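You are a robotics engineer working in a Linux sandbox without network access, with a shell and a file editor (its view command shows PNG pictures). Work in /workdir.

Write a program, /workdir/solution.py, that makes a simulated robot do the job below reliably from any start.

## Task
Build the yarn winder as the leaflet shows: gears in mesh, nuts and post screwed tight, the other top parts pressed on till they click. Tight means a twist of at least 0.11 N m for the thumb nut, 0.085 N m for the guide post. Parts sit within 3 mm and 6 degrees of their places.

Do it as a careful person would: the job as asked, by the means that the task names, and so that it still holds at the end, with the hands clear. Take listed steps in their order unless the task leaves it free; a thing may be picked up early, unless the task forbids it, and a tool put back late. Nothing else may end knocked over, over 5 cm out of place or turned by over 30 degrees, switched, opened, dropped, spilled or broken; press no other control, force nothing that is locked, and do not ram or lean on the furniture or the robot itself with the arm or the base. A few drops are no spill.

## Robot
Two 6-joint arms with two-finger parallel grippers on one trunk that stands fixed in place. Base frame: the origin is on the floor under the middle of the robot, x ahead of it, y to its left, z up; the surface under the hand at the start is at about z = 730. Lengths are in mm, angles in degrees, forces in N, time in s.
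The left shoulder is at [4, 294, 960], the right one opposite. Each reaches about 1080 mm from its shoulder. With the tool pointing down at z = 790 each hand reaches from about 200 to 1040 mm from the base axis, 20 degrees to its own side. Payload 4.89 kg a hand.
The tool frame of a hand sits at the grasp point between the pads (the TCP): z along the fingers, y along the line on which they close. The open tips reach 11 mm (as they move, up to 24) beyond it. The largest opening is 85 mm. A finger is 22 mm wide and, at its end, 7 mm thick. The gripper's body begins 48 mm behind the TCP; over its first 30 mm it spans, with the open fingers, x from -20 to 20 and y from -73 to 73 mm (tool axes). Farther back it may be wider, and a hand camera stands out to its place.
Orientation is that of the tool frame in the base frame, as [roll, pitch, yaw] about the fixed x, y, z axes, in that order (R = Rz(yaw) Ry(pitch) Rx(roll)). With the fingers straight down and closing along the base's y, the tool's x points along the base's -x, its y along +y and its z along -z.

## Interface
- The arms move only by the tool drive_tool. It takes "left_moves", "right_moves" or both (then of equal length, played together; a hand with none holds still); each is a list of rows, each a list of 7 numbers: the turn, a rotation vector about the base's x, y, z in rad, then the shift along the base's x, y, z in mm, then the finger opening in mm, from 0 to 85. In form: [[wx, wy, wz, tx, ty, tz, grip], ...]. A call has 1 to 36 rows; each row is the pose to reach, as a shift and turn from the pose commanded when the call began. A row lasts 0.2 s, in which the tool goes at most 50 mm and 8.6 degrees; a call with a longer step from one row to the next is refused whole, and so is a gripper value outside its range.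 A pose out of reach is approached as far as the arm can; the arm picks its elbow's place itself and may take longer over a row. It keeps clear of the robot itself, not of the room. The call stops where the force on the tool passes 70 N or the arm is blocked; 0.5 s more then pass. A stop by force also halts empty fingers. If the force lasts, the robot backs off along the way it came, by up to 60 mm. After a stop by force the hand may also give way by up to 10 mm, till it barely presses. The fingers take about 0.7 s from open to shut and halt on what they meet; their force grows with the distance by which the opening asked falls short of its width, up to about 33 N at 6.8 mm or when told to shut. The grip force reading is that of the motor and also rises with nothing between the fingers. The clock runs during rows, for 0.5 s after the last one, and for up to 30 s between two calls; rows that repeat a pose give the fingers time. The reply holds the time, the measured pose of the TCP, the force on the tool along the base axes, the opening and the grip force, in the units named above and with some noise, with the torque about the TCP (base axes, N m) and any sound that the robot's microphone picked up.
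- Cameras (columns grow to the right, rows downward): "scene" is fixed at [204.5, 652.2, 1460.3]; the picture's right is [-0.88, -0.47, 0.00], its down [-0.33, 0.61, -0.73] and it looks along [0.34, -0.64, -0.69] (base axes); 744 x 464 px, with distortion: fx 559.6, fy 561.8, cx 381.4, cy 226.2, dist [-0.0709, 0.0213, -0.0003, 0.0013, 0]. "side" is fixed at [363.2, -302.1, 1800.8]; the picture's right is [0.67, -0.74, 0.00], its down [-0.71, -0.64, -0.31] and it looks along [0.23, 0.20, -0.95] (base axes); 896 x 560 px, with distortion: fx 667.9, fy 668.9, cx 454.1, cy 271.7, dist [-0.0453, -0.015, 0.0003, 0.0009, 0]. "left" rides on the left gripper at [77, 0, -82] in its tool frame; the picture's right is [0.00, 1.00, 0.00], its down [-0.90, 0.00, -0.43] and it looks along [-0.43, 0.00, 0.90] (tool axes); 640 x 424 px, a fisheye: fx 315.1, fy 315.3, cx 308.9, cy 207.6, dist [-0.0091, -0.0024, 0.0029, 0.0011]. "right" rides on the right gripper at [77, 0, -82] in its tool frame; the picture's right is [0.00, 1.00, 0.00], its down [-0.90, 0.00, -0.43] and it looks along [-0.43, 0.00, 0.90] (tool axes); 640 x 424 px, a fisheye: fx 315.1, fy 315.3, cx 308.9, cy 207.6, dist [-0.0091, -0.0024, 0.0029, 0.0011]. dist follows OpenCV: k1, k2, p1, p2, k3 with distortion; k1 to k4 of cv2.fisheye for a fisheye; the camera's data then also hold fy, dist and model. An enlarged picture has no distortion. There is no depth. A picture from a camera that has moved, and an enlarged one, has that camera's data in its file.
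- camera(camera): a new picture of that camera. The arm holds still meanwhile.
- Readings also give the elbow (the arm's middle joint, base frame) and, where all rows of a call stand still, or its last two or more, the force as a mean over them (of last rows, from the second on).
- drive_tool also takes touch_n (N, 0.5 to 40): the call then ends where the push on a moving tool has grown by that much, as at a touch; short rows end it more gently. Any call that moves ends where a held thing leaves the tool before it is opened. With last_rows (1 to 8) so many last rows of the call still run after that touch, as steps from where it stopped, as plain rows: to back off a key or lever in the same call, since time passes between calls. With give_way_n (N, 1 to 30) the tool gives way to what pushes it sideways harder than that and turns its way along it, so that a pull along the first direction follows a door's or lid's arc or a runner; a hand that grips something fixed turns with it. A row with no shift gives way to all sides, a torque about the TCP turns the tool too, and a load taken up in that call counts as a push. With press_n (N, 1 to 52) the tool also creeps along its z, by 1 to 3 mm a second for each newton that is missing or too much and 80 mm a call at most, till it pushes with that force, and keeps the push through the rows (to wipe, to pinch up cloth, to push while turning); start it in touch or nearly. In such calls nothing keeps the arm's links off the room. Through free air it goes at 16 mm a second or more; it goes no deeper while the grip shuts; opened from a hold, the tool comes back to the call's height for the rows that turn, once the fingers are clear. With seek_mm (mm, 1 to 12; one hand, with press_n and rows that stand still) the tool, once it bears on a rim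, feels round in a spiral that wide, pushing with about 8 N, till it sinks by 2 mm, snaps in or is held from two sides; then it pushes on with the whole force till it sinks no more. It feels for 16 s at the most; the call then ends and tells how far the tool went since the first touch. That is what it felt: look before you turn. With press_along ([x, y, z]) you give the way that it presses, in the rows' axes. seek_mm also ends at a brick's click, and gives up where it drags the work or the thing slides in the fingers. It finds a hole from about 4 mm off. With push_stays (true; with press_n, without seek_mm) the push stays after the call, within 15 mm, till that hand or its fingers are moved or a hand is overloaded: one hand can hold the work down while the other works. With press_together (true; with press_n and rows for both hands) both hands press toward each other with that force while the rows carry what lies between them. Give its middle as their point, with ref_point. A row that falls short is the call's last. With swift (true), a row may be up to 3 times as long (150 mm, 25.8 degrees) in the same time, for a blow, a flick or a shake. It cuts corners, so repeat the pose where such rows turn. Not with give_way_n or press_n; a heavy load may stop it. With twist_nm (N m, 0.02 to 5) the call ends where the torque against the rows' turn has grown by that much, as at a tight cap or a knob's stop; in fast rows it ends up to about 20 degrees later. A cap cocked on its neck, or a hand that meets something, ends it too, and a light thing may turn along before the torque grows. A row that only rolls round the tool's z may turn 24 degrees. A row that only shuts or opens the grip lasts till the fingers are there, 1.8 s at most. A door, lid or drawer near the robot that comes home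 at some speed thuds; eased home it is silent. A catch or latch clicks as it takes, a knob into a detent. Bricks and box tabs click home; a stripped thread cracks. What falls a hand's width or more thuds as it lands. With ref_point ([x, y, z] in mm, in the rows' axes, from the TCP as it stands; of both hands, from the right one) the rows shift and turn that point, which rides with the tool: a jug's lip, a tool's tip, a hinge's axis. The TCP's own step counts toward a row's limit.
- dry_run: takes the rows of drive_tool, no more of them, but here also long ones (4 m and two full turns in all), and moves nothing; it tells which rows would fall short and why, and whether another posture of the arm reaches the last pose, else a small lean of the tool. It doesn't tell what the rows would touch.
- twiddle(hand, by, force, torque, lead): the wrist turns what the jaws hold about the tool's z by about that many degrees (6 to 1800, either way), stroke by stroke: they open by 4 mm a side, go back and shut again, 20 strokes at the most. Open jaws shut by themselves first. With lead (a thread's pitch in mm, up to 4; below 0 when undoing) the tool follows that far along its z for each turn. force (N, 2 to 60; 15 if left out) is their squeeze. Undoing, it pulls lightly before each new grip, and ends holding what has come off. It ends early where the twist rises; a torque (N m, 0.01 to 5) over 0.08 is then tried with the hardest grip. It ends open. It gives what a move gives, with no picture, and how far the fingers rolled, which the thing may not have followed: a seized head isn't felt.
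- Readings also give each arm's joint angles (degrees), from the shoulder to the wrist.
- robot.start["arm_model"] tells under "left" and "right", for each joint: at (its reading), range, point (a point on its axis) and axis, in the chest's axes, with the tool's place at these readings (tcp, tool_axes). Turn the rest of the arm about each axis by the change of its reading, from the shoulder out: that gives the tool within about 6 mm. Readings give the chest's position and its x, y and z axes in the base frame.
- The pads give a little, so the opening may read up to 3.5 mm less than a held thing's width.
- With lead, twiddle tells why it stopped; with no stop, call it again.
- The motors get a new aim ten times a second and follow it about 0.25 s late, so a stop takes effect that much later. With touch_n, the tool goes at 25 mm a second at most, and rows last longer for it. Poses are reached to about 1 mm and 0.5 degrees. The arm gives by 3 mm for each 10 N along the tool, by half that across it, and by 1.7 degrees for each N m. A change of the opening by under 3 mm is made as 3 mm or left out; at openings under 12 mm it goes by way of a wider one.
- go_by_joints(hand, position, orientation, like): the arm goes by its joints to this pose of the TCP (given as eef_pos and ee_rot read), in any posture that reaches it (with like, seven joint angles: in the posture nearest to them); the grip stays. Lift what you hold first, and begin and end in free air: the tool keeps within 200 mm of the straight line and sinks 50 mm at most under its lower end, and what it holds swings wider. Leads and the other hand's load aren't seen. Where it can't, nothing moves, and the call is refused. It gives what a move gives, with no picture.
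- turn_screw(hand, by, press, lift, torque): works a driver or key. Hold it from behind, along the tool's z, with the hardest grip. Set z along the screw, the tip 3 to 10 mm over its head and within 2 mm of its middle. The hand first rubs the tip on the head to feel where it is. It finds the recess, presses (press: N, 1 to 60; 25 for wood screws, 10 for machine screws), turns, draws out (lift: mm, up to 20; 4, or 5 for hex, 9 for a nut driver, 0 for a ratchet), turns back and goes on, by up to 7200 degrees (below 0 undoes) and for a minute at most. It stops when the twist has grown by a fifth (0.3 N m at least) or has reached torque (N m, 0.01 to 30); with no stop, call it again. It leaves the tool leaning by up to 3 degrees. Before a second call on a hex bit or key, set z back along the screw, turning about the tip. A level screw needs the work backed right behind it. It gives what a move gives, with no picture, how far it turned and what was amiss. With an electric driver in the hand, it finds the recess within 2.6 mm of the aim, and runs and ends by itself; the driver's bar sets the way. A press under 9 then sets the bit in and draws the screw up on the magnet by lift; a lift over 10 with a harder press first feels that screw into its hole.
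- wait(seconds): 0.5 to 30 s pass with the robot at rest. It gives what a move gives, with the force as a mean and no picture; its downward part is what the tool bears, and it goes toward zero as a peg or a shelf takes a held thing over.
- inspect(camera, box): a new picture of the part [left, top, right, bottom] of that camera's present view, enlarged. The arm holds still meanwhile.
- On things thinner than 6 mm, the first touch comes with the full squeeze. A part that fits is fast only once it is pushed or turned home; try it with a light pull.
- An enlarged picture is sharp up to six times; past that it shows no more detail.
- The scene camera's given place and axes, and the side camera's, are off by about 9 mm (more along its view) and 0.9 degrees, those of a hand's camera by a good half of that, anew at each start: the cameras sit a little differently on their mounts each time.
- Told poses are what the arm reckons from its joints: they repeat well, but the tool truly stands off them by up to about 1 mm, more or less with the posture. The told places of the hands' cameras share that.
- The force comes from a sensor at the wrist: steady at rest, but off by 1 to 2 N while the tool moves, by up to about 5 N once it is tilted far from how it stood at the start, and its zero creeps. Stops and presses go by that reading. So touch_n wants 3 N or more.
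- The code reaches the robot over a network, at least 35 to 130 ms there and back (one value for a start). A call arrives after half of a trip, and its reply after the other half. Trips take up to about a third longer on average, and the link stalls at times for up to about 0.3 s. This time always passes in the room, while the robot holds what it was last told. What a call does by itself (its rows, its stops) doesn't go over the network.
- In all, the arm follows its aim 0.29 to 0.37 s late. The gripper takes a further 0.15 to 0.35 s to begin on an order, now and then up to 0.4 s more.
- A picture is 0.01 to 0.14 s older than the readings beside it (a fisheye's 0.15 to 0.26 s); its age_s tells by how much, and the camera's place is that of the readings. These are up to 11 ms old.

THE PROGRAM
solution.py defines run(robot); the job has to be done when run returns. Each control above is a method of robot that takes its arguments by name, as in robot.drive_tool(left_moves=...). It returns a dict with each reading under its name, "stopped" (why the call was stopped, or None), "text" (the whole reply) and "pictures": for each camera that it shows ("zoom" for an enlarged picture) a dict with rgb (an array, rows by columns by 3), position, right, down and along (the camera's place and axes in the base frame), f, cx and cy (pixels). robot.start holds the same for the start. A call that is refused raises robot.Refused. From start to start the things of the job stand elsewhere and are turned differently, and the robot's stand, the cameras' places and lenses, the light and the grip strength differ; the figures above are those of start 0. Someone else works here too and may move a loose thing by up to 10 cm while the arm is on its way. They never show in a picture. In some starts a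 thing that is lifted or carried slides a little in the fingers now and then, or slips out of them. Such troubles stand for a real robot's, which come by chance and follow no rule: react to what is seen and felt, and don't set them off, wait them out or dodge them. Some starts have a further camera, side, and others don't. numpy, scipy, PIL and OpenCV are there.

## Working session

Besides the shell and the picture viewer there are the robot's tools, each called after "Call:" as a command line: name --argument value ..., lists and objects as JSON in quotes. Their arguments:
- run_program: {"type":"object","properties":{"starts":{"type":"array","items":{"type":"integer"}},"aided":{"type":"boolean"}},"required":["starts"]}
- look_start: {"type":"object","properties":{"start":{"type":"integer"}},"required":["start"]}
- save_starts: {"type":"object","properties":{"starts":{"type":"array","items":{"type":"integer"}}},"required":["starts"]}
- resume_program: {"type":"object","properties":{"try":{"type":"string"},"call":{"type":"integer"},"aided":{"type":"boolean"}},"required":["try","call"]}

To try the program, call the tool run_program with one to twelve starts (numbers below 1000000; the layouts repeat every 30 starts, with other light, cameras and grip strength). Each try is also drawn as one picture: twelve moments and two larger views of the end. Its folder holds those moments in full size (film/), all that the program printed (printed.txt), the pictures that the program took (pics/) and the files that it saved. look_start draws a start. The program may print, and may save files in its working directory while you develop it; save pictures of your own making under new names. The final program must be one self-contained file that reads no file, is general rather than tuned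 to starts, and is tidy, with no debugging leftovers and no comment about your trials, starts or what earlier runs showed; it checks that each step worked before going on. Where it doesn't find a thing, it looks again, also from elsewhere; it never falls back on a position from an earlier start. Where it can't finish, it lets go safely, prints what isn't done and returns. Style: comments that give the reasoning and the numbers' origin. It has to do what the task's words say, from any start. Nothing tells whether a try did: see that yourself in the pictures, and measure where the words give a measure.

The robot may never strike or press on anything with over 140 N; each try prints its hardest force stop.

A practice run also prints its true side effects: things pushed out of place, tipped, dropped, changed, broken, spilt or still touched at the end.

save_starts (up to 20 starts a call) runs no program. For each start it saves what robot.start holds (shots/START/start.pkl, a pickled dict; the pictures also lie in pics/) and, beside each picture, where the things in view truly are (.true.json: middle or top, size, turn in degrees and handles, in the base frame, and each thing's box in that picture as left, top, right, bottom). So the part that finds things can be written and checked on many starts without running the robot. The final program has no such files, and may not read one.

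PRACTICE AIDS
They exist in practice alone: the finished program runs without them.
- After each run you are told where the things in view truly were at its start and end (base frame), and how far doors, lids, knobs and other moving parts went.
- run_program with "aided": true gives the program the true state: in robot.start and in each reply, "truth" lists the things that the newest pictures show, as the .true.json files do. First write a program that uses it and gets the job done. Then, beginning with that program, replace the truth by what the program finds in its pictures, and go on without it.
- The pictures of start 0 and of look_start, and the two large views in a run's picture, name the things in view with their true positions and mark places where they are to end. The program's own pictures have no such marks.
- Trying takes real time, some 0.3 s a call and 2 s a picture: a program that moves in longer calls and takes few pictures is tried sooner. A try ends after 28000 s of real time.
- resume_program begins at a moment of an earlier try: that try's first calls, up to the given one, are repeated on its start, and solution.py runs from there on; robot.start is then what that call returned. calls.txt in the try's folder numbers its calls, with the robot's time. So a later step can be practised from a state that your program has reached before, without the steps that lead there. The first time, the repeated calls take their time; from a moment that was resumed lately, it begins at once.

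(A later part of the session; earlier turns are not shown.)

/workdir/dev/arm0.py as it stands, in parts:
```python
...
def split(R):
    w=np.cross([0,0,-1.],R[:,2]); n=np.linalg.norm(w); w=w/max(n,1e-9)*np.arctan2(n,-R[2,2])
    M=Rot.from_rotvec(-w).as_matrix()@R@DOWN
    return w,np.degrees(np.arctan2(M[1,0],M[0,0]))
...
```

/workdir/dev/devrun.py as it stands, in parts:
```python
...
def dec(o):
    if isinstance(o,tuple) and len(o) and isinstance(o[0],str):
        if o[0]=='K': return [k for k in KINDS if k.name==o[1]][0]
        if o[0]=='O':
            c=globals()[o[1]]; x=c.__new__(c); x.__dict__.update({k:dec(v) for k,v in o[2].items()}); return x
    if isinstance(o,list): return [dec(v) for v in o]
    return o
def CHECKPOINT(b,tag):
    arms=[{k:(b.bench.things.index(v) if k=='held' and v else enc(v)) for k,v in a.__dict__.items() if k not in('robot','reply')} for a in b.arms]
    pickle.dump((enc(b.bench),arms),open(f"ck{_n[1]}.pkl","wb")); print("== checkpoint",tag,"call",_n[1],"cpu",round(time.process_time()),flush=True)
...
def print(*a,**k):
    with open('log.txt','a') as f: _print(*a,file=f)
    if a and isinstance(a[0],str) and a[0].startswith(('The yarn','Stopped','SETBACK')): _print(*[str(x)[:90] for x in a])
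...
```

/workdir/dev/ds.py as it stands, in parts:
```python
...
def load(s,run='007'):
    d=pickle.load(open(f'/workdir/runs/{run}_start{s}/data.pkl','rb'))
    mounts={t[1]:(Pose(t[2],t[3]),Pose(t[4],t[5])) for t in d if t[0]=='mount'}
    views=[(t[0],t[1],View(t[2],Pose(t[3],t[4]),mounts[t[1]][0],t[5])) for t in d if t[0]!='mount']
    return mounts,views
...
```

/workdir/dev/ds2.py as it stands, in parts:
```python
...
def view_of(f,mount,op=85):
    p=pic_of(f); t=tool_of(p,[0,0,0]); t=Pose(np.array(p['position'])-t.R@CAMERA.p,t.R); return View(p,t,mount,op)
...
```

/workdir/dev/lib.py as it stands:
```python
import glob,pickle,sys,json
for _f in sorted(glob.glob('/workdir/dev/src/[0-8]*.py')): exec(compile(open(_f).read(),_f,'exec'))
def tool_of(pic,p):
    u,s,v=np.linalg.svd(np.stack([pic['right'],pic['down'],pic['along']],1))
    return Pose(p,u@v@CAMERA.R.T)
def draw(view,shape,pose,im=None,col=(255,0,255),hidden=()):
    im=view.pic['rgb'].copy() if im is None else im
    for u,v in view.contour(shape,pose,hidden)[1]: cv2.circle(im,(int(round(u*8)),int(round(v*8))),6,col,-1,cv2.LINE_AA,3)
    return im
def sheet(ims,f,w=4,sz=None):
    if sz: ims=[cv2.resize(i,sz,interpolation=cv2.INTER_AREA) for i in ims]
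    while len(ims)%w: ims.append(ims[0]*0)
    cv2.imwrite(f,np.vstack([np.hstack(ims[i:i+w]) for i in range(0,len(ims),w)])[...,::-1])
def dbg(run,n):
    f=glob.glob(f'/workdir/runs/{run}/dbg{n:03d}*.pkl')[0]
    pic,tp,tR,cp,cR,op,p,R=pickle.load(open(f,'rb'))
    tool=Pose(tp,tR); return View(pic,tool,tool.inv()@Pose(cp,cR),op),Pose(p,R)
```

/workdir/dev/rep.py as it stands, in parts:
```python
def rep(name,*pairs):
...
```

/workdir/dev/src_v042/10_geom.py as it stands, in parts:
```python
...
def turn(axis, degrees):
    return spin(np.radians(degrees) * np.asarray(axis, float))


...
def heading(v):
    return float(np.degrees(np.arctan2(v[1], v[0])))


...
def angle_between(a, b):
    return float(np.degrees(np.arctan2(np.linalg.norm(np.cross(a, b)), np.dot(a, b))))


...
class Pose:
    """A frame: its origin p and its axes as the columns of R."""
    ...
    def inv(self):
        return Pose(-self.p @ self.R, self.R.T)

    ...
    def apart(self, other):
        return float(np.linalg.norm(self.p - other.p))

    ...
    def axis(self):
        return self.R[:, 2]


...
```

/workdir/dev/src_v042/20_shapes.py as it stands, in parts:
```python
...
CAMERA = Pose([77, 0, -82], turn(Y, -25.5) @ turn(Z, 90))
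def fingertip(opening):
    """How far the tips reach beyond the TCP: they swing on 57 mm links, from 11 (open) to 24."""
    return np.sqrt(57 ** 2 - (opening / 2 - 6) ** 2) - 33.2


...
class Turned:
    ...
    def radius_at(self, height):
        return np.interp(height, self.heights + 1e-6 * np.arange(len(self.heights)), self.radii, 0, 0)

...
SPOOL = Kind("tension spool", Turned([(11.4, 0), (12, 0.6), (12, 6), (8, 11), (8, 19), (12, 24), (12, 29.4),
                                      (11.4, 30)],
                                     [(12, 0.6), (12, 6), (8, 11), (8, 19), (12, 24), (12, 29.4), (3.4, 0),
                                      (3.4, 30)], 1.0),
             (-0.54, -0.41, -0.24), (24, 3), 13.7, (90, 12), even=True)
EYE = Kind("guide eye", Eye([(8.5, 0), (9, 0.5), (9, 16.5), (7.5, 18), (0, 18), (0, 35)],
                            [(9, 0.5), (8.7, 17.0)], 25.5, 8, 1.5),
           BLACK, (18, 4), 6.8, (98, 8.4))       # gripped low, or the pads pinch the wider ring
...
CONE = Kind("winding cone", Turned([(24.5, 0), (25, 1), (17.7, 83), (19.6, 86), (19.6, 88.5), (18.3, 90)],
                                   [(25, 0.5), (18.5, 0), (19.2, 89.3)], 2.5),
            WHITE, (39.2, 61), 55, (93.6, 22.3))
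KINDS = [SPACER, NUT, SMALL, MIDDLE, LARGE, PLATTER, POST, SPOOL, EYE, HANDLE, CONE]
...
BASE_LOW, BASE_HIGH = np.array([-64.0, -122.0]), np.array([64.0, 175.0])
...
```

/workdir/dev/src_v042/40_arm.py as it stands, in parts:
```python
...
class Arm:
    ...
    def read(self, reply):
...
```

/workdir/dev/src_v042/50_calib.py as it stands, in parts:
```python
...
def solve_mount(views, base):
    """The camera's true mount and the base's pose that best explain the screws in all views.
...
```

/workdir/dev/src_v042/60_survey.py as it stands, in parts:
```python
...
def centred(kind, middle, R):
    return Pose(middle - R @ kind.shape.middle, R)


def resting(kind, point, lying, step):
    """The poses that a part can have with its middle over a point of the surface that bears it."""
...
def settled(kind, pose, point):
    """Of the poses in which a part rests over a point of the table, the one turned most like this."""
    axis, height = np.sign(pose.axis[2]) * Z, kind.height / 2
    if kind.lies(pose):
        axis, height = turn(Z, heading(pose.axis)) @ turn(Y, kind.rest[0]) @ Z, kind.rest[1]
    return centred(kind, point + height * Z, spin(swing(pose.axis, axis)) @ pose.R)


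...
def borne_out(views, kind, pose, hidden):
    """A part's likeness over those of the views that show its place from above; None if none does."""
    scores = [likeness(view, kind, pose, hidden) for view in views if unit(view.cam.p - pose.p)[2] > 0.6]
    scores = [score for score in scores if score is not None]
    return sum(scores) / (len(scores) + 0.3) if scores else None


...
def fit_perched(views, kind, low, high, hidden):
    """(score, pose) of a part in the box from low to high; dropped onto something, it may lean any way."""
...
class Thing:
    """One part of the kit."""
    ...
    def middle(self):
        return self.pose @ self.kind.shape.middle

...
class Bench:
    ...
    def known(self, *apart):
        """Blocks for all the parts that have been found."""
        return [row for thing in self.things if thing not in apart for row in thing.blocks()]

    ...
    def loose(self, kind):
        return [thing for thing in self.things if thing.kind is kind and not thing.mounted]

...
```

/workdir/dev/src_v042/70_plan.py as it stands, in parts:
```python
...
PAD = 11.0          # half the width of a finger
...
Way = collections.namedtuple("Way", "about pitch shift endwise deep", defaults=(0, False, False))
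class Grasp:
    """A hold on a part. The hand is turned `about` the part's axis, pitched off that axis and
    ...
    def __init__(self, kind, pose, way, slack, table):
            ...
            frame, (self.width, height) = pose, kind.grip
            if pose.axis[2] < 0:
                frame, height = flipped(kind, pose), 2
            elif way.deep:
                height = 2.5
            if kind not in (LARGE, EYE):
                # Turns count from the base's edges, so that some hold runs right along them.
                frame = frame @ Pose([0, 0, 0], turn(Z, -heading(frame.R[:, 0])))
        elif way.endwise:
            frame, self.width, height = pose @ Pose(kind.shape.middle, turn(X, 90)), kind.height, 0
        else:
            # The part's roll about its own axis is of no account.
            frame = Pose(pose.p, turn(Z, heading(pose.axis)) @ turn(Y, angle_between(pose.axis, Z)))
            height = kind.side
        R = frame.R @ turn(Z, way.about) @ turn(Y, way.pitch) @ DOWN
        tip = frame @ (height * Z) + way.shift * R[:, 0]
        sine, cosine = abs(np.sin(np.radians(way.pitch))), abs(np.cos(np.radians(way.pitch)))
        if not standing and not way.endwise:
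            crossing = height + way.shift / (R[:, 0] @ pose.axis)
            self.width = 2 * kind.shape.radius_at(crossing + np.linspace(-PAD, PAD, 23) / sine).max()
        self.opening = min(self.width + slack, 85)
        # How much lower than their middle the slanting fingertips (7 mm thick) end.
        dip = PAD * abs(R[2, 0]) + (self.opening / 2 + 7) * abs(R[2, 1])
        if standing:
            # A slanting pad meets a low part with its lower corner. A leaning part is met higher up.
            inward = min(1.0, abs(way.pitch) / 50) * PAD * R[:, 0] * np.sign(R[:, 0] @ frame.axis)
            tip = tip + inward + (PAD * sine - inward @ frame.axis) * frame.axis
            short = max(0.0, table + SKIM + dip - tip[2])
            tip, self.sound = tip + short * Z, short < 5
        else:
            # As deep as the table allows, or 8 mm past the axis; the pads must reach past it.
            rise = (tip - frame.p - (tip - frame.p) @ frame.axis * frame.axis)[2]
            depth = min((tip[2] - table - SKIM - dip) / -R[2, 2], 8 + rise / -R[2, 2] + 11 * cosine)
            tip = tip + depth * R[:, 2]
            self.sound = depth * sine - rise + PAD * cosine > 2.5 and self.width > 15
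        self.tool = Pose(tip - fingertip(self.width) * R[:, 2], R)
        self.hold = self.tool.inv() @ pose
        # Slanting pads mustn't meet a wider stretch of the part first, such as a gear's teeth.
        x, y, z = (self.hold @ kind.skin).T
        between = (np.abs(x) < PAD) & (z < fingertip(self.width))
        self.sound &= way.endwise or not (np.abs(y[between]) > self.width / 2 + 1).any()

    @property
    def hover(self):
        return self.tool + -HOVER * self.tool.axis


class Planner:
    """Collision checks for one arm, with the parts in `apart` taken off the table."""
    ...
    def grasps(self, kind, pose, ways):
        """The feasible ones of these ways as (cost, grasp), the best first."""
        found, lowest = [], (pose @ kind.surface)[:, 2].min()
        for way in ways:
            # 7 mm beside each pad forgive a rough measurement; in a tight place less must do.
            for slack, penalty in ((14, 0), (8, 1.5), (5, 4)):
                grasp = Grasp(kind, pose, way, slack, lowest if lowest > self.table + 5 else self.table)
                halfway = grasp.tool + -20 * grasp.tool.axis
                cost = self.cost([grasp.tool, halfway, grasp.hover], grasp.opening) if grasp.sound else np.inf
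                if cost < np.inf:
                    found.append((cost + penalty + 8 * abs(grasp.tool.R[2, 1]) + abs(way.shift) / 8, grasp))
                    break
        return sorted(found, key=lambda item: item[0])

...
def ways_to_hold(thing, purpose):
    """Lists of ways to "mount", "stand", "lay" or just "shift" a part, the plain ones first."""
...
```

```bash
cd /workdir && cat dev/fake.py dev/ds.py; grep -h "^SETBACK" runs/03[5-9]*/log.txt runs/041*/log.txt | sed -E 's/the (spacer|thumb nut|small gear|middle gear|large gear|platter|guide post|tension spool|guide eye|crank handle|winding cone)/the X/' | sort | uniq -c | sort -rn | head -20
```

```text
exec(open('/workdir/dev/ds.py').read())
import time,collections
def DEBUG(*a): pass
def CHECKPOINT(*a): pass
def TRUTH(*a): return ''
_print=print
LOG=[]
def print(*a): LOG.append(' '.join(map(str,a)))
class FakeArm(Arm):
    def __init__(s,name):
        s.name,s.side=name,1 if name=='left' else -1
        s.mount=CAMERA; s.park=Pose([380,400*s.side,1080],DOWN); s.asked=s.opening=85.; s.held=s.hold=None; s.tool=s.park
        s.reply=collections.defaultdict(lambda:None); s.calls=0; s.sounds=['snap']; s.path=0
    def drive(s,poses,**o):
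        s.calls+=1; s.tool=poses[-1]
        if not s.held: s.opening=s.asked
        return s.reply
    def jaws(s,o):
        s.asked=o; s.opening=o; s.calls+=1
    def shut_on(s,w): s.asked=w-9; s.opening=s.width=w; s.calls+=1; return True
class Sim(Builder):
    def __init__(s,bench):
        s.arms=[FakeArm('left'),FakeArm('right')]; s.bench=bench; s.lost=[]; s.setbacks=0; s.chance=np.random.default_rng(0)
        for a in s.arms: a.base=bench.base
    def locate(s,arm,thing): pass
    def check_hold(s,arm,*a): return True
    def screw(s,*a): return True
    def press(s,arm,f): return not (arm.held and arm.held.kind is SPOOL and not arm.held.tried)
    def push(s,*a): return False
    def seen_height(s,*a): return 0
    def follow_crank(s,step): return step
    def seen_crank(s,arm,goal): return goal
    def lose(s,thing,why): raise Setback(why)
def layout(s,seed=0):
    """truth layout s; seed>0 re-turns parts and permutes stand offset"""
    rng=np.random.default_rng(seed*100+s)
    T=truth(s); kit=[t for t in T if t['name'] in NAMES]
    bob=min([t['centre'] for t in T if 'bobbin' in t['name']],key=lambda c:c[0]+c[1],default=None)
    base=BASES[s] if s in BASES else np.array([bob[0]+65,bob[1]-513])
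    base=Pose([*base,750])
    lf=[t for t in T if t['name']=='yarn winder leaflet']
    if s in LEAF: leaflet=LEAF[s]
    elif lf: leaflet=Pose([lf[0]['centre'][0]-96.5,lf[0]['centre'][1],730],turn(Z,lf[0]['yaw']+90))
    else:
        rel=np.array([t['centre'] for t in kit])[:,:2]-base.p[:2]
        opts=[(x,y) for y in (50,20,80,0,104) for x in (190,202,230,300) if not ((rel[:,0]>x-35)&(abs(rel[:,1]-y)<245)).any()]
        leaflet=base@Pose([*min(opts,key=lambda o:o[0]),-20])
    b=Bench(base,leaflet,528,396)
    for t in kit:
        k=NAMES[t['name']]; yaw=t['yaw'] if not seed else rng.uniform(-180,180)
        if t['tilt']>45: R=turn(Z,yaw)@turn(Y,k.rest[0]); p=np.r_[t['centre'][:2],730+k.rest[1]]
        else: R=turn(Z,yaw); p=np.r_[t['centre'][:2],730+k.height/2]
        th=Thing(k,Pose(p-R@k.shape.middle,R))
        for _ in range(300):
            if clearance(th.balls(),b.obstacles())>0.5: break
            th.pose=th.pose.turned(turn(Z,rng.uniform(0,360)),p)
        b.things.append(th)
    for t in T:
        if t['name'] not in NAMES and t['name']!='yarn winder leaflet':
            c=t['centre']; b.strangers.append(block(Pose([c[0],c[1],738],turn(Z,t['yaw'])),[-t['size'][0]/2,-t['size'][1]/2,-8],[t['size'][0]/2,t['size'][1]/2,max(35,t['size'][2])]))
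    return b
import os
if not os.path.exists('/workdir/dev/bases.pkl'):
    B,L={},{}
    for s in range(12):
        m,vs=load(s); B[s]=m['left'][1].p[:2]; l=find_leaflet([v for t,a,v in vs if t=='survey'][-1],m['left'][1]); L[s]=(l.p,l.R)
    pickle.dump((B,L),open('/workdir/dev/bases.pkl','wb'))
BASES,LEAF=pickle.load(open('/workdir/dev/bases.pkl','rb')); LEAF={s:Pose(*v) for s,v in LEAF.items()}
def play(s,seed=0,verbose=False):
    b=Sim(layout(s,seed)); LOG.clear(); t=time.process_time(); fails=[]
    for step in STEPS:
        if not any(t.kind is step.kind and not t.mounted for t in b.bench.things): fails.append('absent '+step.name); continue
        try:
            try: b.mount(step)
            except Setback as e:
                if 'take hold' not in str(e): raise
                b.free_hands(); b.mount(step)
        except Setback as e:
            th=[t for t in b.bench.things if t.kind is step.kind and not t.mounted]; th=min(th,key=lambda t:np.linalg.norm(t.middle-b.bench.base.p))
            fails.append(f"{step.name}: {e} rel {(th.middle-b.bench.base.p)[:2].round()} abs {th.middle[:2].round()} dir {heading(th.pose.axis):.0f}")
            th.pose=step.poses(b.bench.base)[0]; th.mounted=True
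            for a in b.arms: a.held=None; a.tool=a.park
    shifts=sum('plan shift' in l for l in LOG)
    _print(s,seed,'calls',sum(a.calls for a in b.arms),'shifts',shifts,'cpu',round(time.process_time()-t),fails,flush=True)
    if verbose: _print('\n'.join(LOG))
    return b
if __name__=='__main__':
    for seed in eval(sys.argv[2]):
        for s in eval(sys.argv[1]): play(s,seed,len(sys.argv)>3)
exec(open('/workdir/dev/lib.py').read())
def load(s,run='007'):
    d=pickle.load(open(f'/workdir/runs/{run}_start{s}/data.pkl','rb'))
    mounts={t[1]:(Pose(t[2],t[3]),Pose(t[4],t[5])) for t in d if t[0]=='mount'}
    views=[(t[0],t[1],View(t[2],Pose(t[3],t[4]),mounts[t[1]][0],t[5])) for t in d if t[0]!='mount']
    return mounts,views
import re,ast
NAMES={'gear spacer':SPACER,'large gear':LARGE,'middle gear':MIDDLE,'small gear':SMALL,'thumb nut':NUT,'crank handle':HANDLE,'yarn platter':PLATTER,'winding cone':CONE,'tension spool':SPOOL,'guide post':POST,'guide eye':EYE}
sys.path.insert(0,'/workdir/dev'); from stats import truth
def bench_of(s):
    m,vs=load(s); base=m['left'][1]
    sv=[v for t,a,v in vs if t=='survey']
    lf=find_leaflet(sv[-1],base)
    hid=[block(base,[*BASE_LOW,-20],[*BASE_HIGH,0]),block(lf@BOARD,[0,-210,0],[3,210,303]),block(lf,[0,-210,0],[193,210,3])]
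    b=Bench(base,lf,table_edge(sv,base,-Y,hid),table_edge(sv,base,-X,hid))
    b.start_over(sv); return b,sv,[k for k in KINDS if b.missing(k)]
def plan_view(b,sz=0.4):
    im=np.full((int(1000*sz),int(1600*sz),3),255,np.uint8)
    def px(p): return np.stack([(850-p[...,1])*sz,(1250-p[...,0])*sz],-1)
    def box(row,col):
        c=np.array(list(itertools.product((-1,1),repeat=3)))*row[12:15]@row[3:12].reshape(3,3).T+row[:3]
        cv2.polylines(im,[cv2.convexHull(px(c).astype(np.int32))],True,col)
    for r in b.room+b.winder: box(r,(0,0,0))
    for r in b.strangers: box(r,(255,0,0) if r[14]>100 else (255,150,0))
    for t in b.things:
        for r in t.blocks(): box(r,(0,0,255))
    return im
     64 SETBACK the X slipped from the fingers
     38 SETBACK injected
     25 SETBACK the X isn't where it was
     22 SETBACK the X doesn't take hold on its pin
     22 SETBACK the X can't be taken where it lies
     20 SETBACK the X isn't what the jaws shut on
     10 SETBACK no winding cone is to be seen
      8 SETBACK there is no free way for the hand
      4 SETBACK the hand was stopped on its way: stopped in row 5 (right hand): the held thing left the tool; the commanded pose is now the measured one
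      3 SETBACK no middle gear is to be seen
      2 SETBACK the hand was stopped on its way: stopped in row 9 (left hand): the held thing left the tool; the commanded pose is now the measured one
      2 SETBACK the hand was stopped on its way: stopped in row 8 (right hand): the held thing left the tool; the commanded pose is now the measured one
      1 SETBACK the left camera's pictures of the base don't agree
      1 SETBACK the hand was stopped on its way: stopped in row 9 (right hand): the held thing left the tool; the commanded pose is now the measured one
      1 SETBACK the hand was stopped on its way: stopped in row 8 (left hand): the held thing left the tool; the commanded pose is now the measured one
      1 SETBACK the hand was stopped on its way: stopped in row 7 (right hand): the held thing left the tool; the commanded pose is now the measured one
      1 SETBACK the hand was stopped on its way: stopped in row 7 (left hand): the held thing left the tool; the commanded pose is now the measured one
      1 SETBACK the hand was stopped on its way: stopped in row 6 (right hand): the held thing left the tool; the commanded pose is now the measured one
      1 SETBACK the hand was stopped on its way: stopped in row 6 (left hand): the held thing left the tool; the commanded pose is now the measured one
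      1 SETBACK the hand was stopped on its way: stopped in row 4 (right hand): the held thing left the tool; the commanded pose is now the measured one
```

```bash
cd /workdir && cat dev/ds2.py dev/perch.py; ls runs/*/perchB*.pkl | wc -l; ls runs/*/perchB*.pkl; nproc
```

```text
exec(open('/workdir/dev/ds.py').read())
exec(open('/workdir/dev/devrun.py').read().split('def CHECKPOINT')[0])
from PIL import Image
import os
def pic_of(f):
    p=json.load(open(f[:-4]+'.json')); p['rgb']=np.array(Image.open(f).convert('RGB')); return p
def view_of(f,mount,op=85):
    p=pic_of(f); t=tool_of(p,[0,0,0]); t=Pose(np.array(p['position'])-t.R@CAMERA.p,t.R); return View(p,t,mount,op)
def survey_of(run):
    d=f'/workdir/runs/{run}'; ck=min(glob.glob(d+'/ck*.pkl'),key=lambda f:int(re.findall(r'ck(\d+)',f)[0]))
    bench,arms=pickle.load(open(ck,'rb')); views=[]
    for a in arms:
        fs=sorted(glob.glob(d+f"/pics/*_{a['name']}.png"),key=lambda f:int(os.path.basename(f).split('_')[0]))
        views+=[view_of(f,dec(a['mount'])) for f in fs if int(os.path.basename(f).split('_')[0])>15][:3]
    return dec(arms[0]['base']),views
def bench2(run):
    base,sv=survey_of(run)
    lf=find_leaflet(sv[-1],base) or find_leaflet(sv[0],base); u=Bench(base,lf,2000,2000)
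    b=Bench(base,lf,*[table_edge(sv,base,w,u.room[:3]+u.winder) for w in(-Y,-X)]); b.start_over(sv); return b,sv
def judge(run):
    b,sv=bench2(run); s=int(run.split('start')[1]); T=[t for t in truth(s if os.path.exists(f'/workdir/shots/{s}') else s%30) if t['name'] in NAMES]; bad=[]
    for th in b.things:
        d=min([np.linalg.norm(np.array(t['centre'][:2])-th.middle[:2]) for t in T if NAMES[t['name']] is th.kind],default=-1)
        if d>9: bad.append((th.kind.name,round(d)))
    near=[((r[:2]-b.base.p[:2]).round().astype(int).tolist(),(2*r[12:14]).round().astype(int).tolist()) for r in b.strangers if np.linalg.norm(r[:2]-b.base.p[:2])<480]
    return run,[k.name for k in KINDS if b.missing(k)],bad,len(b.strangers),near
if __name__=='__main__':
    from multiprocessing import Pool
    cv2.setNumThreads(1)
    runs=[os.path.basename(r) for g in sys.argv[1:] for r in sorted(glob.glob('/workdir/runs/'+g))]
    with Pool(2) as p:
        for r in p.imap(judge,runs): print(*r)
exec(open('/workdir/dev/lib.py').read())
import time
TN={'spacer':'gear spacer','platter':'yarn platter'}
def loadp(f):
    name,vs,m,b,fixed,T=pickle.load(open(f,'rb'))
    kind=[k for k in KINDS if k.name==name][0]; base=Pose(*b)
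    views=[View(pic,Pose(p,R),Pose(*m),op) for pic,p,R,op in vs]
    ts=[t for t in T if t['name']==TN.get(name,name)]
    ts=[(base.inv()@np.array(t['centre'],float),t['tilt']) for t in ts]
    ts=[(c,t) for c,t in ts if -115<c[0]<115 and -170<c[1]<225 and clearance(np.r_[base@c,0][None],fixed[6:])>0]
    return kind,views,base,fixed,ts
def test(f,show=None):
    kind,views,base,fixed,ts=loadp(f); t=time.process_time()
    score,pose=fit_perched(views,kind,base,fixed)
    c=base.inv()@pose@kind.shape.middle
    print(f[14:],kind.name,round(score,2),c.round(1),round(angle_between(pose.axis,Z)),'truth',[((x-c).round(1).tolist(),tl) for x,tl in ts],round(time.process_time()-t,1),flush=True)
    if show is not None:
        for v in views[:8:2]:
            im=draw(v,kind.shape,pose); u=v.project(base@(ts[0][0] if ts else c)).astype(int); h=130
            im=np.pad(im,((h,h),(h,h),(0,0))); u=np.clip(u,0,v.size-1); show.append(im[u[1]:u[1]+2*h,u[0]:u[0]+2*h])
if __name__=='__main__':
    ims=[]
    for f in sys.argv[1:]: test(f if f.startswith('/') else '/workdir/'+f,ims)
    sheet(ims,'/tmp/o.png',8 if len(ims)>12 else 4,(200,200) if len(ims)>12 else None)
66
runs/038_start58/perchB001.pkl
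runs/038_start58/perchB003.pkl
runs/039_start90/perchB023.pkl
runs/039_start90/perchB033.pkl
runs/039_start91/perchB017.pkl
runs/039_start91/perchB024.pkl
runs/039_start92/perchB012.pkl
runs/039_start93/perchB005.pkl
runs/039_start93/perchB006.pkl
runs/039_start93/perchB031.pkl
runs/039_start93/perchB038.pkl
runs/039_start93/perchB080.pkl
runs/039_start93/perchB081.pkl
runs/039_start93/perchB082.pkl
runs/039_start93/perchB083.pkl
runs/039_start93/perchB084.pkl
runs/039_start93/perchB085.pkl
runs/039_start93/perchB086.pkl
runs/039_start93/perchB087.pkl
runs/039_start93/perchB088.pkl
runs/039_start93/perchB089.pkl
runs/039_start93/perchB090.pkl
runs/039_start94/perchB005.pkl
runs/039_start94/perchB023.pkl
runs/039_start94/perchB036.pkl
runs/039_start95/perchB005.pkl
runs/039_start95/perchB025.pkl
runs/039_start95/perchB026.pkl
runs/039_start95/perchB031.pkl
runs/039_start95/perchB039.pkl
runs/039_start95/perchB040.pkl
runs/039_start95/perchB045.pkl
runs/039_start95/perchB049.pkl
runs/039_start95/perchB060.pkl
runs/039_start96/perchB010.pkl
runs/039_start96/perchB017.pkl
runs/039_start96/perchB018.pkl
runs/039_start96/perchB027.pkl
runs/039_start96/perchB032.pkl
runs/039_start96/perchB033.pkl
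runs/039_start96/perchB034.pkl
runs/039_start96/perchB036.pkl
runs/039_start96/perchB037.pkl
runs/039_start96/perchB040.pkl
runs/039_start96/perchB041.pkl
runs/039_start96/perchB042.pkl
runs/039_start96/perchB045.pkl
runs/039_start96/perchB048.pkl
runs/039_start96/perchB049.pkl
runs/039_start96/perchB051.pkl
runs/039_start96/perchB052.pkl
runs/039_start96/perchB054.pkl
runs/039_start97/perchB011.pkl
runs/039_start97/perchB012.pkl
runs/039_start97/perchB013.pkl
runs/039_start97/perchB014.pkl
runs/039_start97/perchB015.pkl
runs/039_start97/perchB016.pkl
runs/039_start97/perchB017.pkl
runs/039_start97/perchB018.pkl
runs/040_start97/perchB001.pkl
runs/041_start104/perchB064.pkl
runs/041_start106/perchB029.pkl
runs/041_start107/perchB055.pkl
runs/041_start107/perchB057.pkl
runs/041_start107/perchB062.pkl
2
```

```bash
cd /workdir && cat > /tmp/bite.py <<'EOF'
exec(open('/workdir/dev/lib.py').read())
src=open('/workdir/dev/devrun.py').read(); exec(src[src.index('def dec'):src.index('def CHECKPOINT')])
bench,arms=pickle.load(open('/workdir/runs/044_start111/ck531.pkl','rb')); bench=dec(bench)
eye=bench.loose(EYE)[0]; print('eye',eye.middle.round(1),heading(eye.pose.axis), eye.pose.axis)
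def T(p,r): return Pose(p,Rotation.from_euler('xyz',r,degrees=True).as_matrix())
def bite(tool,pose,width,levels):
    x,y,z=((tool.inv()@pose)@(np.array(levels,float)[:,None]*Z)).T
    return np.c_[levels,x,y,fingertip(width)-z,np.minimum(PAD-abs(x),fingertip(width)-z)].round(1)
def at(c,h): return centred(EYE,np.array(c,float),turn(Z,h)@turn(Y,98))
h0=heading(eye.pose.axis)
print('1',bite(T([838.2,164,763.5],[-157.1,-29.3,-168.7]),at([818,145,738.4],h0),18,[0.5,4,8,12,16]))
for name,p,r,c,h in [('2',[803.2,168.7,755.6],[179.9,46.6,113.1],[812,143,738.4],-160),('3',[801.5,166.5,755.4],[-178.9,44.6,110.3],[808,142,738.4],-165),('4',[802.1,151.2,759.9],[176.4,10.7,101.0],[803,142,738.4],-172),('8',[789.2,161.3,759.8],[-172.7,-37.7,-93.1],[788,140,738.4],-180)]:
    print(name,bite(T(p,r),at(c,h),35,[0,35]))
class A: pass
for name in('left','right'):
    a=A(); a.side=1 if name=='left' else -1; a.base=bench.base; a.table=bench.table
    pl=Planner(bench,a,eye)
    for ways in ways_to_hold(eye,'shift'):
        for cost,g in pl.grasps(EYE,eye.pose,ways)[:14]:
            b=bite(g.tool,eye.pose,g.width,[0,35] if g.way.endwise else np.arange(0.5,16.6))[:,-1]
            print(name,tuple(np.round(g.way,1)),round(cost,1),round(cost+3*(g.tool.axis[2]+1),1),round(g.opening-g.width),'bite',b.min() if g.way.endwise else b.max(), 'length',(b>0).sum(), g.tool.p.round(1))
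EOF
python3 /tmp/bite.py 2>&1 | sed 's/np.float64//g'
```

```text
eye [818.1 144.4 738. ] -144.00000000000003 [-0.8011437  -0.58206497 -0.1391731 ]
1 [[  0.5  -3.9   2.2  -1.2  -1.2]
 [  4.   -1.4   1.7  -3.6  -3.6]
 [  8.    1.4   1.   -6.3  -6.3]
 [ 12.    4.3   0.4  -9.   -9. ]
 [ 16.    7.2  -0.3 -11.7 -11.7]]
2 [[  0.   -8.5  15.3  -7.9  -7.9]
 [ 35.   -3.7 -19.3  -9.8  -9.8]]
3 [[  0.   -8.9  15.4  -6.3  -6.3]
 [ 35.   -3.2 -19.1  -8.2  -8.2]]
4 [[  0.   -6.4  15.1   1.    1. ]
 [ 35.   -3.7 -19.7  -1.2  -1.2]]
8 [[  0.    4.5 -13.6  -6.8  -6.8]
 [ 35.    3.   21.3  -7.4  -7.4]]
left ((191.0), (130.0), (-3.8), (0.0), (0.0)) 5.7 6.2 14 bite -0.4 length 0 [839.3 164.3 761.1]
left (np.int64(200), np.int64(130), np.int64(0), np.int64(0), np.int64(0)) 6.5 7.1 8 bite -0.8 length 0 [834.7 165.7 762.4]
left (np.int64(191), np.int64(130), np.int64(0), np.int64(0), np.int64(0)) 7.3 7.8 14 bite 1.9 length 3 [835.6 161.8 761.1]
left ((11.0), (-130.0), (3.8), (0.0), (0.0)) 7.3 7.8 14 bite -0.4 length 0 [839.3 164.3 761.1]
left (np.int64(20), np.int64(-130), np.int64(0), np.int64(0), np.int64(0)) 8.4 9.0 8 bite -0.8 length 0 [834.7 165.7 762.4]
left (np.int64(200), np.int64(118), np.int64(0), np.int64(0), np.int64(0)) 8.5 8.8 8 bite 0.8 length 2 [829.4 162.3 762.5]
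left (np.int64(11), np.int64(-130), np.int64(0), np.int64(0), np.int64(0)) 9.0 9.5 14 bite 1.9 length 3 [835.6 161.8 761.1]
left ((0.0), (-90.0), (3.8), (0.0), (0.0)) 9.4 9.4 14 bite 7.4 length 14 [827.9 151.5 756.2]
left ((191.0), (118.0), (-3.8), (0.0), (0.0)) 9.6 9.8 8 bite 2.5 length 6 [834.1 160.7 760.6]
left (np.int64(20), np.int64(-118), np.int64(0), np.int64(0), np.int64(0)) 10.1 10.4 8 bite 0.8 length 2 [829.4 162.3 762.5]
left ((169.0), (104.0), (-3.8), (0.0), (0.0)) 10.9 11.0 8 bite 4.6 length 14 [833.7 151.2 759.3]
left ((11.0), (-118.0), (3.8), (0.0), (0.0)) 11.0 11.2 8 bite 2.5 length 6 [834.1 160.7 760.6]
left ((180.0), (118.0), (-3.8), (0.0), (0.0)) 11.2 11.4 5 bite 6.4 length 14 [835.2 156.8 757.3]
left ((-11.0), (-104.0), (3.8), (0.0), (0.0)) 11.8 11.9 8 bite 4.6 length 14 [833.7 151.2 759.3]
```

```bash
cd /workdir && cp -r dev/src dev/src_work_backup 2>/dev/null; diff -r dev/src dev/src_v042 && echo "src = v042"; rm -rf dev/src_work_backup
python3 - <<'EOF'
exec(open('/workdir/dev/rep.py').read())
rep('70_plan.py',
"""            tip, self.sound = tip + short * Z, short < 5
        else:
            # As deep as the table allows, or 8 mm past the axis; the pads must reach past it.
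""",
"""            tip, self.sound = tip + short * Z, short < 5
        else:
            # As deep as the table allows, or 8 mm past the axis.
""",
"""            tip = tip + depth * R[:, 2]
            self.sound = depth * sine - rise + PAD * cosine > 2.5 and self.width > 15
        self.tool = Pose(tip - fingertip(self.width) * R[:, 2], R)
        self.hold = self.tool.inv() @ pose
""",
"""            tip = tip + depth * R[:, 2]
        self.tool = Pose(tip - fingertip(self.width) * R[:, 2], R)
        self.hold = self.tool.inv() @ pose
        self.bite = PAD
        if not standing:
            # How far inside the pads' edges they meet the part: abreast of its axis, at its widest
            # stretch or at both its ends. With less than the 2 mm that a pose may be off, it squirts out.
            levels = np.arange(0.5, kind.height)
            levels = levels[[0, -1]] if way.endwise else levels[kind.shape.radius_at(levels) > self.width / 2 - 0.5]
            x, _, z = (self.hold @ np.outer(levels, Z)).T
            inside = np.minimum(PAD - np.abs(x), fingertip(self.width) - z)
            self.bite = inside.min() if way.endwise else inside.max(initial=0)
            self.sound = self.bite > 2 and self.width > 15
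""",
"""                    found.append((cost + penalty + 8 * abs(grasp.tool.R[2, 1]) + abs(way.shift) / 8, grasp))
""",
"""                    penalty += 8 * abs(grasp.tool.R[2, 1]) + abs(way.shift) / 8 + max(0, 4 - grasp.bite)
                    found.append((cost + penalty, grasp))
""")
EOF
cat > /tmp/bite2.py <<'EOF'
exec(open('/workdir/dev/lib.py').read())
for k in KINDS:
    if not k.rest: continue
    for pose in resting(k,np.array([0,0,730.]),True,400):
        th=Thing(k,pose)
        g=Grasp(k,pose,Way(180,58),14,730)
        print(k.name,'stand',round(g.bite,1),g.sound,round(g.width,1))
        plain,rest=ways_to_hold(th,'shift')
        print('   plain',[(w.pitch,round(Grasp(k,pose,w,14,730).bite,1)) for w in plain[:7]])
        gs=[Grasp(k,pose,w,8,730) for w in rest]
        print('   side sound',sum(g.sound for g in gs if not g.way.endwise),'of',sum(not g.way.endwise for g in gs),' endwise',[(g.way.about,g.way.pitch,g.way.shift,round(g.bite,1)) for g in gs if g.way.endwise and g.sound and g.way.about>90])
EOF
python3 /tmp/bite2.py | sed 's/np.float64//g; s/np.int64//g'; python3 /tmp/bite.py 2>&1 | sed 's/np.float64//g; s/np.int64//g' | tail -15
```

```text
src = v042
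spacer stand 6.6 True 22.0
   plain [(90, (8.0)), (76, (7.6)), (104, (7.6)), (62, (6.9)), (118, (6.9)), (50, (5.9)), (130, (5.9))]
   side sound 156 of 224  endwise []
thumb nut stand 7.5 True 24.0
   plain [(90, (8.0)), (76, (8.5)), (104, (8.5)), (62, (7.5)), (118, (7.5)), (50, (7.2)), (130, (6.9))]
   side sound 164 of 224  endwise []
small gear stand 9.5 True 24.0
   plain [(90, (8.0)), (76, (9.9)), (104, (10.5)), (62, (9.5)), (118, (10.6)), (50, (9.8)), (130, (10.6))]
   side sound 76 of 224  endwise [(180, 90, 0, (4.6)), (180, 90, -5, (4.6)), (180, 90, 5, (4.6)), (180, 76, -5, (3.2)), (180, 104, 5, (3.2)), (188, 90, 0, (4.6)), (188, 90, -5, (4.6)), (188, 90, 5, (4.6)), (188, 76, 0, (3.6)), (188, 76, -5, (4.9)), (188, 76, 5, (2.4)), (188, 104, 0, (3.6)), (188, 104, -5, (2.4)), (188, 104, 5, (4.9)), (188, 62, -5, (4.4)), (188, 118, 5, (4.4)), (188, 50, -5, (3.8)), (188, 130, 5, (3.8))]
guide post stand 5.7 True 18.0
   plain [(90, (8.0)), (76, (6.6)), (104, (7.2)), (62, (6.0)), (118, (6.2)), (50, (5.6)), (130, (6.0))]
   side sound 118 of 224  endwise [(180, 90, 0, (6.7)), (180, 90, -5, (6.0)), (180, 90, 5, (6.0)), (180, 76, 0, (4.2)), (180, 76, -5, (5.4)), (180, 76, 5, (2.9)), (180, 104, 0, (4.2)), (180, 104, -5, (2.9)), (180, 104, 5, (5.4)), (180, 62, -5, (4.4)), (180, 118, 5, (4.4)), (180, 50, -5, (3.7)), (180, 130, 5, (3.7))]
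tension spool stand 2.7 True 24.0
   plain [(90, (3.8)), (76, (4.0)), (104, (4.0)), (62, (2.5)), (118, (4.6)), (50, (3.5)), (130, (5.5))]
   side sound 168 of 224  endwise [(180, 90, 0, (8.0)), (180, 90, -5, (6.0)), (180, 90, 5, (6.0)), (180, 76, 0, (8.0)), (180, 76, -5, (6.0)), (180, 76, 5, (6.0)), (180, 104, 0, (8.0)), (180, 104, -5, (6.0)), (180, 104, 5, (6.0)), (180, 62, 0, (5.9)), (180, 62, -5, (6.0)), (180, 62, 5, (3.3)), (180, 118, 0, (5.9)), (180, 118, -5, (3.3)), (180, 118, 5, (6.0)), (180, 50, 0, (4.3)), (180, 50, -5, (6.0)), (180, 130, 0, (4.3)), (180, 130, 5, (6.0)), (188, 90, 0, (4.8)), (188, 90, -5, (4.8)), (188, 90, 5, (4.8)), (188, 76, 0, (2.4)), (188, 76, -5, (3.6)), (188, 104, 0, (2.4)), (188, 104, 5, (3.6)), (188, 62, -5, (2.8)), (188, 118, 5, (2.8)), (188, 50, -5, (2.4)), (188, 130, 5, (2.4)), (172, 90, 0, (4.8)), (172, 90, -5, (4.8)), (172, 90, 5, (4.8)), (172, 76, 0, (2.4)), (172, 76, -5, (3.6)), (172, 104, 0, (2.4)), (172, 104, 5, (3.6)), (172, 62, -5, (2.8)), (172, 118, 5, (2.8)), (172, 50, -5, (2.4)), (172, 130, 5, (2.4))]
guide eye stand 5.1 True 18.0
   plain [(90, (6.8)), (76, (5.6)), (104, (7.8)), (62, (5.1)), (118, (6.8)), (50, (5.1)), (130, (6.3))]
   side sound 96 of 224  endwise [(180, 90, 0, (2.9)), (180, 90, -5, (2.9)), (180, 90, 5, (2.9)), (188, 90, 0, (4.4)), (188, 90, -5, (4.4)), (188, 90, 5, (4.4)), (188, 76, -5, (3.2)), (188, 104, 5, (3.2)), (188, 62, -5, (2.4)), (188, 118, 5, (2.4)), (188, 50, -5, (2.0)), (188, 130, 5, (2.0))]
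guide eye stand 4.6 True 18.0
   plain [(90, (5.7)), (76, (5.5)), (104, (4.7)), (62, (4.9)), (118, (3.6)), (50, (4.5)), (130, (2.3))]
   side sound 48 of 224  endwise [(180, 76, 0, (10.7)), (180, 76, -5, (2.1)), (180, 76, 5, (6.0)), (180, 62, 0, (9.4)), (180, 62, 5, (6.0)), (180, 50, 0, (4.8)), (180, 50, 5, (6.0)), (188, 90, 0, (5.6)), (188, 90, -5, (5.6)), (188, 90, 5, (5.6)), (188, 76, 0, (8.4)), (188, 76, 5, (5.4)), (188, 62, 0, (7.0)), (188, 62, 5, (4.9)), (188, 50, 0, (2.9)), (188, 50, 5, (4.5)), (172, 76, 0, (8.4)), (172, 76, 5, (5.4)), (172, 62, 0, (7.5)), (172, 62, 5, (4.9)), (172, 50, 0, (3.1)), (172, 50, 5, (4.5))]
crank handle stand 7.7 True 23.2
   plain [(90, (8.0)), (76, (9.0)), (104, (7.8)), (62, (7.9)), (118, (7.0)), (50, (7.6)), (130, (6.8))]
   side sound 122 of 224  endwise [(180, 90, 0, (6.5)), (180, 90, -5, (6.0)), (180, 90, 5, (6.0)), (180, 76, 0, (4.0)), (180, 76, -5, (5.2)), (180, 76, 5, (2.7)), (180, 104, 0, (4.0)), (180, 104, -5, (2.7)), (180, 104, 5, (5.2)), (180, 62, -5, (4.2)), (180, 118, 5, (4.2)), (180, 50, -5, (3.5)), (180, 130, 5, (3.5)), (172, 90, 0, (3.3)), (172, 90, -5, (3.3)), (172, 90, 5, (3.3)), (172, 76, -5, (2.2)), (172, 104, 5, (2.2))]
winding cone stand 4.6 True 42.7
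   plain [(90, (5.5)), (76, (4.7)), (104, (4.7)), (62, (4.4)), (118, (4.4)), (50, (3.7)), (130, (3.7))]
   side sound 162 of 224  endwise []
4 [[  0.   -6.4  15.1   1.    1. ]
 [ 35.   -3.7 -19.7  -1.2  -1.2]]
8 [[  0.    4.5 -13.6  -6.8  -6.8]
 [ 35.    3.   21.3  -7.4  -7.4]]
left ((0.0), (-90.0), (3.8), (0.0), (0.0)) 9.4 9.4 14 bite 7.4 length 14 [827.9 151.5 756.2]
left ((169.0), (104.0), (-3.8), (0.0), (0.0)) 10.9 11.0 8 bite 4.6 length 14 [833.7 151.2 759.3]
left ((191.0), (118.0), (-3.8), (0.0), (0.0)) 11.1 11.3 8 bite 2.5 length 6 [834.1 160.7 760.6]
left ((191), (130), (0), (0), (0)) 11.1 11.6 8 bite 2.6 length 5 [835.4 161.5 760.5]
left ((180.0), (118.0), (-3.8), (0.0), (0.0)) 11.2 11.4 5 bite 6.4 length 14 [835.2 156.8 757.3]
left ((-11.0), (-104.0), (3.8), (0.0), (0.0)) 11.8 11.9 8 bite 4.6 length 14 [833.7 151.2 759.3]
left ((180.0), (104.0), (-3.8), (0.0), (0.0)) 12.1 12.1 5 bite 8.3 length 14 [831.2 153.9 756. ]
left ((0.0), (-118.0), (3.8), (0.0), (0.0)) 12.4 12.6 5 bite 6.4 length 14 [835.2 156.8 757.3]
left ((11.0), (-118.0), (3.8), (0.0), (0.0)) 12.5 12.7 8 bite 2.5 length 6 [834.1 160.7 760.6]
left ((11), (-130), (0), (0), (0)) 12.8 13.3 8 bite 2.6 length 5 [835.4 161.5 760.5]
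left ((0.0), (-104.0), (3.8), (0.0), (0.0)) 13.2 13.2 5 bite 8.3 length 14 [831.2 153.9 756. ]
```

```bash
cd /workdir && python3 - <<'EOF'
exec(open('/workdir/dev/rep.py').read())
rep('70_plan.py',
"""        elif way.endwise:
            frame, self.width, height = pose @ Pose(kind.shape.middle, turn(X, 90)), kind.height, 0
        else:
""","""        else:
""",
"""            height = kind.side
""","""            height = kind.side
            if way.endwise:
                frame, self.width, height = frame @ Pose(kind.shape.middle, turn(X, 90)), kind.height, 0
""")
EOF
cat > /tmp/bite3.py <<'EOF'
exec(open('/workdir/dev/lib.py').read())
for k in (SPOOL,EYE,CONE):
  for dz in (0,-1,1):
    pose=resting(k,np.array([0,0,730.+dz]),True,400)[0]
    g=Grasp(k,pose,Way(180,58),14,730); L=np.arange(0.5,k.height); L=L[k.shape.radius_at(L)>g.width/2-0.5]
    x,_,z=(g.hold@np.outer(L,Z)).T
    print(k.name,dz,round(g.bite,1),[(l,round(11-abs(a),1),round(fingertip(g.width)-b,1)) for l,a,b in zip(L,x,z)][::2] if dz==0 and k is SPOOL else '')
EOF
python3 /tmp/bite3.py | sed 's/np.float64//g'; grep -h "^perched" runs/03[89]*/log.txt runs/04[01]*/log.txt | awk '{ if ($0 ~ / 0\.[3-9][0-9]* \[/) print }' | cut -c1-150
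```

```text
tension spool 0 2.7 [((0.5), (-0.2), (-1.6)), ((2.5), (1.5), (-0.5)), ((4.5), (3.2), (0.5)), ((6.5), (4.9), (1.6)), ((24.5), (1.8), (11.1)), ((26.5), (0.1), (12.2)), ((28.5), (-1.6), (13.2))]
tension spool -1 2.7 
tension spool 1 2.8 
guide eye 0 5.1 
guide eye -1 4.4 
guide eye 1 5.9 
winding cone 0 4.6 
winding cone -1 4.6 
winding cone 1 4.6 
perched middle gear 3 4 0.39 [ 795.1 -112.6  751.5] T:[-0.1 -0.4  1.5] tilt 26/26 yaw -82.0/59
perched platter 33 8 0.46 [620.3  13.8 808.9] T:[-0.3  0.2  1.1] tilt 0/1 yaw 45.0/0
perched middle gear 17 8 0.53 [ 573.8 -147.6  739.7] T:[1.2 0.6 1.3] tilt 0/1 yaw -109.0/-10
perched large gear 24 8 0.36 [ 675.3 -187.4  753.8] T:[0.7 0.7 2.4] tilt 19/19 yaw -132.0/-132
perched spacer 12 8 0.61 [ 564.  -159.2  734.1] T:[-0.   0.2  0.9] tilt 0/2 yaw -61.0/103
perched spacer 5 8 0.4 [865.1  57.3 834.3] T:[ -95.1 -263.3  -79.3] tilt 0/48 yaw 82.0/-22
perched thumb nut 31 8 0.6 [682.8 -98.4 736.5] T:[ 0.2 -0.6 -0.5] tilt 0/7 yaw -3.0/155
perched platter 38 8 0.57 [776.1  72.7 738.7] T:[-1.1  2.3 -0.7] tilt 0/0 yaw -54.0/0
perched spacer 5 8 0.68 [ 602.7 -253.6  754.8] T:[0.3 0.6 0.2] tilt 0/1 yaw -154.0/155
perched large gear 23 8 0.46 [ 620.  -205.7  776.9] T:[ 0.1 -0.1  0.1] tilt 3/3 yaw -81.0/-82
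perched platter 36 8 0.5 [620.4 -86.7 809.4] T:[-0.4 -0.3  0.6] tilt 0/0 yaw 107.0/-103
perched spacer 5 8 0.46 [ 727.  -106.3  760.3] T:[-0.   0.3 -0.3] tilt 90/88 yaw 59.0/-29
perched middle gear 25 8 0.31 [ 705.  -100.4  779.9] T:[-0.   0.4  1.1] tilt 58/58 yaw -114.0/-152
perched thumb nut 39 8 0.37 [ 696.7 -122.9  774. ] T:[ 0.3 -1.1  1. ] tilt 178/14 yaw 2.0/151
perched platter 45 8 0.53 [797.5 153.6 737.8] T:[-0.5 -0.6  0.2] tilt 0/0 yaw -71.0/103
perched thumb nut 49 8 0.38 [ 697.6 -126.   773.1] T:[-1.6  1.   1.9] tilt 178/33 yaw 13.0/120
perched guide post 60 8 0.5 [633.5  64.7 749.7] T:[-0.5  0.3  0.3] tilt 115/116 yaw -176.0/29
perched spacer 10 8 0.71 [576.3 -89.5 754.7] T:[ 0.7 -0.5  0.3] tilt 0/1 yaw 54.0/0
perched small gear 18 4 0.44 [ 447.8 -208.1  745.1] T:[ 0.2 -0.9 -0.1] tilt 105/105 yaw 102.0/72
perched small gear 11 8 0.39 [ 724.1 -139.3  744.9] T:[0.9 0.3 0.1] tilt 107/107 yaw -104.0/166
perched small gear 12 8 0.35 [ 724.3 -139.7  745. ] T:[0.7 0.7 0. ] tilt 107/107 yaw -104.0/166
perched small gear 13 4 0.41 [ 724.1 -140.1  744.1] T:[0.9 0.1 0.9] tilt 107/107 yaw -104.0/167
perched small gear 14 8 0.36 [ 723.6 -140.8  745.4] T:[ 1.4 -0.2 -0.4] tilt 107/107 yaw -104.0/169
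perched small gear 15 4 0.43 [ 724.7 -140.7  742.2] T:[ 0.3 -0.3  2.8] tilt 107/107 yaw -104.0/166
perched small gear 16 4 0.4 [ 724.6 -140.5  743.5] T:[ 0.4 -0.5  1.5] tilt 107/109 yaw -104.0/170
perched small gear 17 8 0.35 [ 723.8 -141.6  745.3] T:[ 1.2  0.6 -0.3] tilt 107/107 yaw -104.0/167
perched small gear 18 8 0.36 [ 724.1 -141.9  745. ] T:[ 0.9 -0.1 -0. ] tilt 107/107 yaw -104.0/166
perched small gear 1 8 0.38 [ 724.3 -139.2  744.3] T:[0.7 0.2 0.7] tilt 107/107 yaw -104.0/163
perched winding cone 64 8 0.5 [576.1 132.3 752.2] T:[ 0.9 -0.3 -0.2] tilt 94/92 yaw -25.0/-96
perched guide eye 55 8 0.38 [681.6 142.6 736. ] T:[ 1.  -0.5  2.1] tilt 98/97 yaw 69.0/91
perched guide eye 62 4 0.43 [450.1  51.6 737.7] T:[ 0.  -0.1  0.3] tilt 98/95 yaw -179.0/8
```

```bash
cd /workdir && cat > /tmp/p111.py <<'EOF'
exec(open('/workdir/dev/ds2.py').read().split("if __name__")[0])
cv2.setNumThreads(1)
d='/workdir/runs/042_start111'
fs=sorted([f for f in glob.glob(d+'/pics/*.png') if not os.path.basename(f).startswith('000')],key=lambda f:int(os.path.basename(f).split('_')[0]))
bench,arms=pickle.load(open('/workdir/runs/044_start111/ck531.pkl','rb')); bench=dec(bench)
bench.things.remove(bench.loose(EYE)[0])
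mounts=[solve_mount([view_of(f,CAMERA) for f in fs[a:a+8]],bench.base) for a in (1,12)]
def one(k):
    arm=(k+1+1)%2
    mount,base=mounts[arm][:2]
    views=[view_of(f,mount) for f in fs[106+8*k:114+8*k]]
    low,high=np.array([[*BASE_LOW-40,-16],[*BASE_HIGH+40,110]])+base.p
    hidden=bench.winder+bench.pins+bench.known()+bench.room
    score,pose=fit_perched(views,EYE,low,high,hidden)
    mid=pose@EYE.shape.middle
    flat=settled(EYE,pose,np.r_[mid[:2],base.p[2]-20])
    return k,arm,round(score,2),mid.round(1),round(heading(pose.axis)),round(angle_between(pose.axis,Z)),'flat apart',round(flat.apart(pose),1),round(angle_between(flat.axis,pose.axis)),'flat score',round(borne_out(views,EYE,flat,hidden) or 0,2)
from multiprocessing import Pool
print([ (CAMERA.inv()@m[0]).p.round(1) for m in mounts])
with Pool(2) as p:
    for r in p.imap(one,range(9)): print(*r,flush=True)
EOF
python3 /tmp/p111.py
```

```text
[array([0. , 1.5, 6. ]), array([-0.7,  2.7, 11.9])]
0 0 0.42 [811.  143.6 738.8] -155 95 flat apart 1.0 3 flat score 0.42
1 1 0.45 [807.9 143.1 737.3] -160 97 flat apart 1.5 1 flat score 0.46
2 0 0.42 [803.5 144.1 737. ] -163 99 flat apart 1.8 1 flat score 0.4
3 1 0.46 [800.2 142.3 737.6] -166 98 flat apart 1.0 0 flat score 0.45
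4 0 0.43 [801.1 143.5 737.6] -168 100 flat apart 0.9 2 flat score 0.42
5 1 0.46 [800.  141.9 737.9] -167 98 flat apart 0.7 0 flat score 0.46
6 0 0.42 [795.7 142.6 738.6] -170 96 flat apart 1.2 2 flat score 0.4
7 1 0.43 [789.9 138.9 740.7] -179 96 flat apart 1.5 2 flat score 0.44
8 0 0.39 [786.9 140.2 740.4] -179 97 flat apart 0.9 1 flat score 0.38
```

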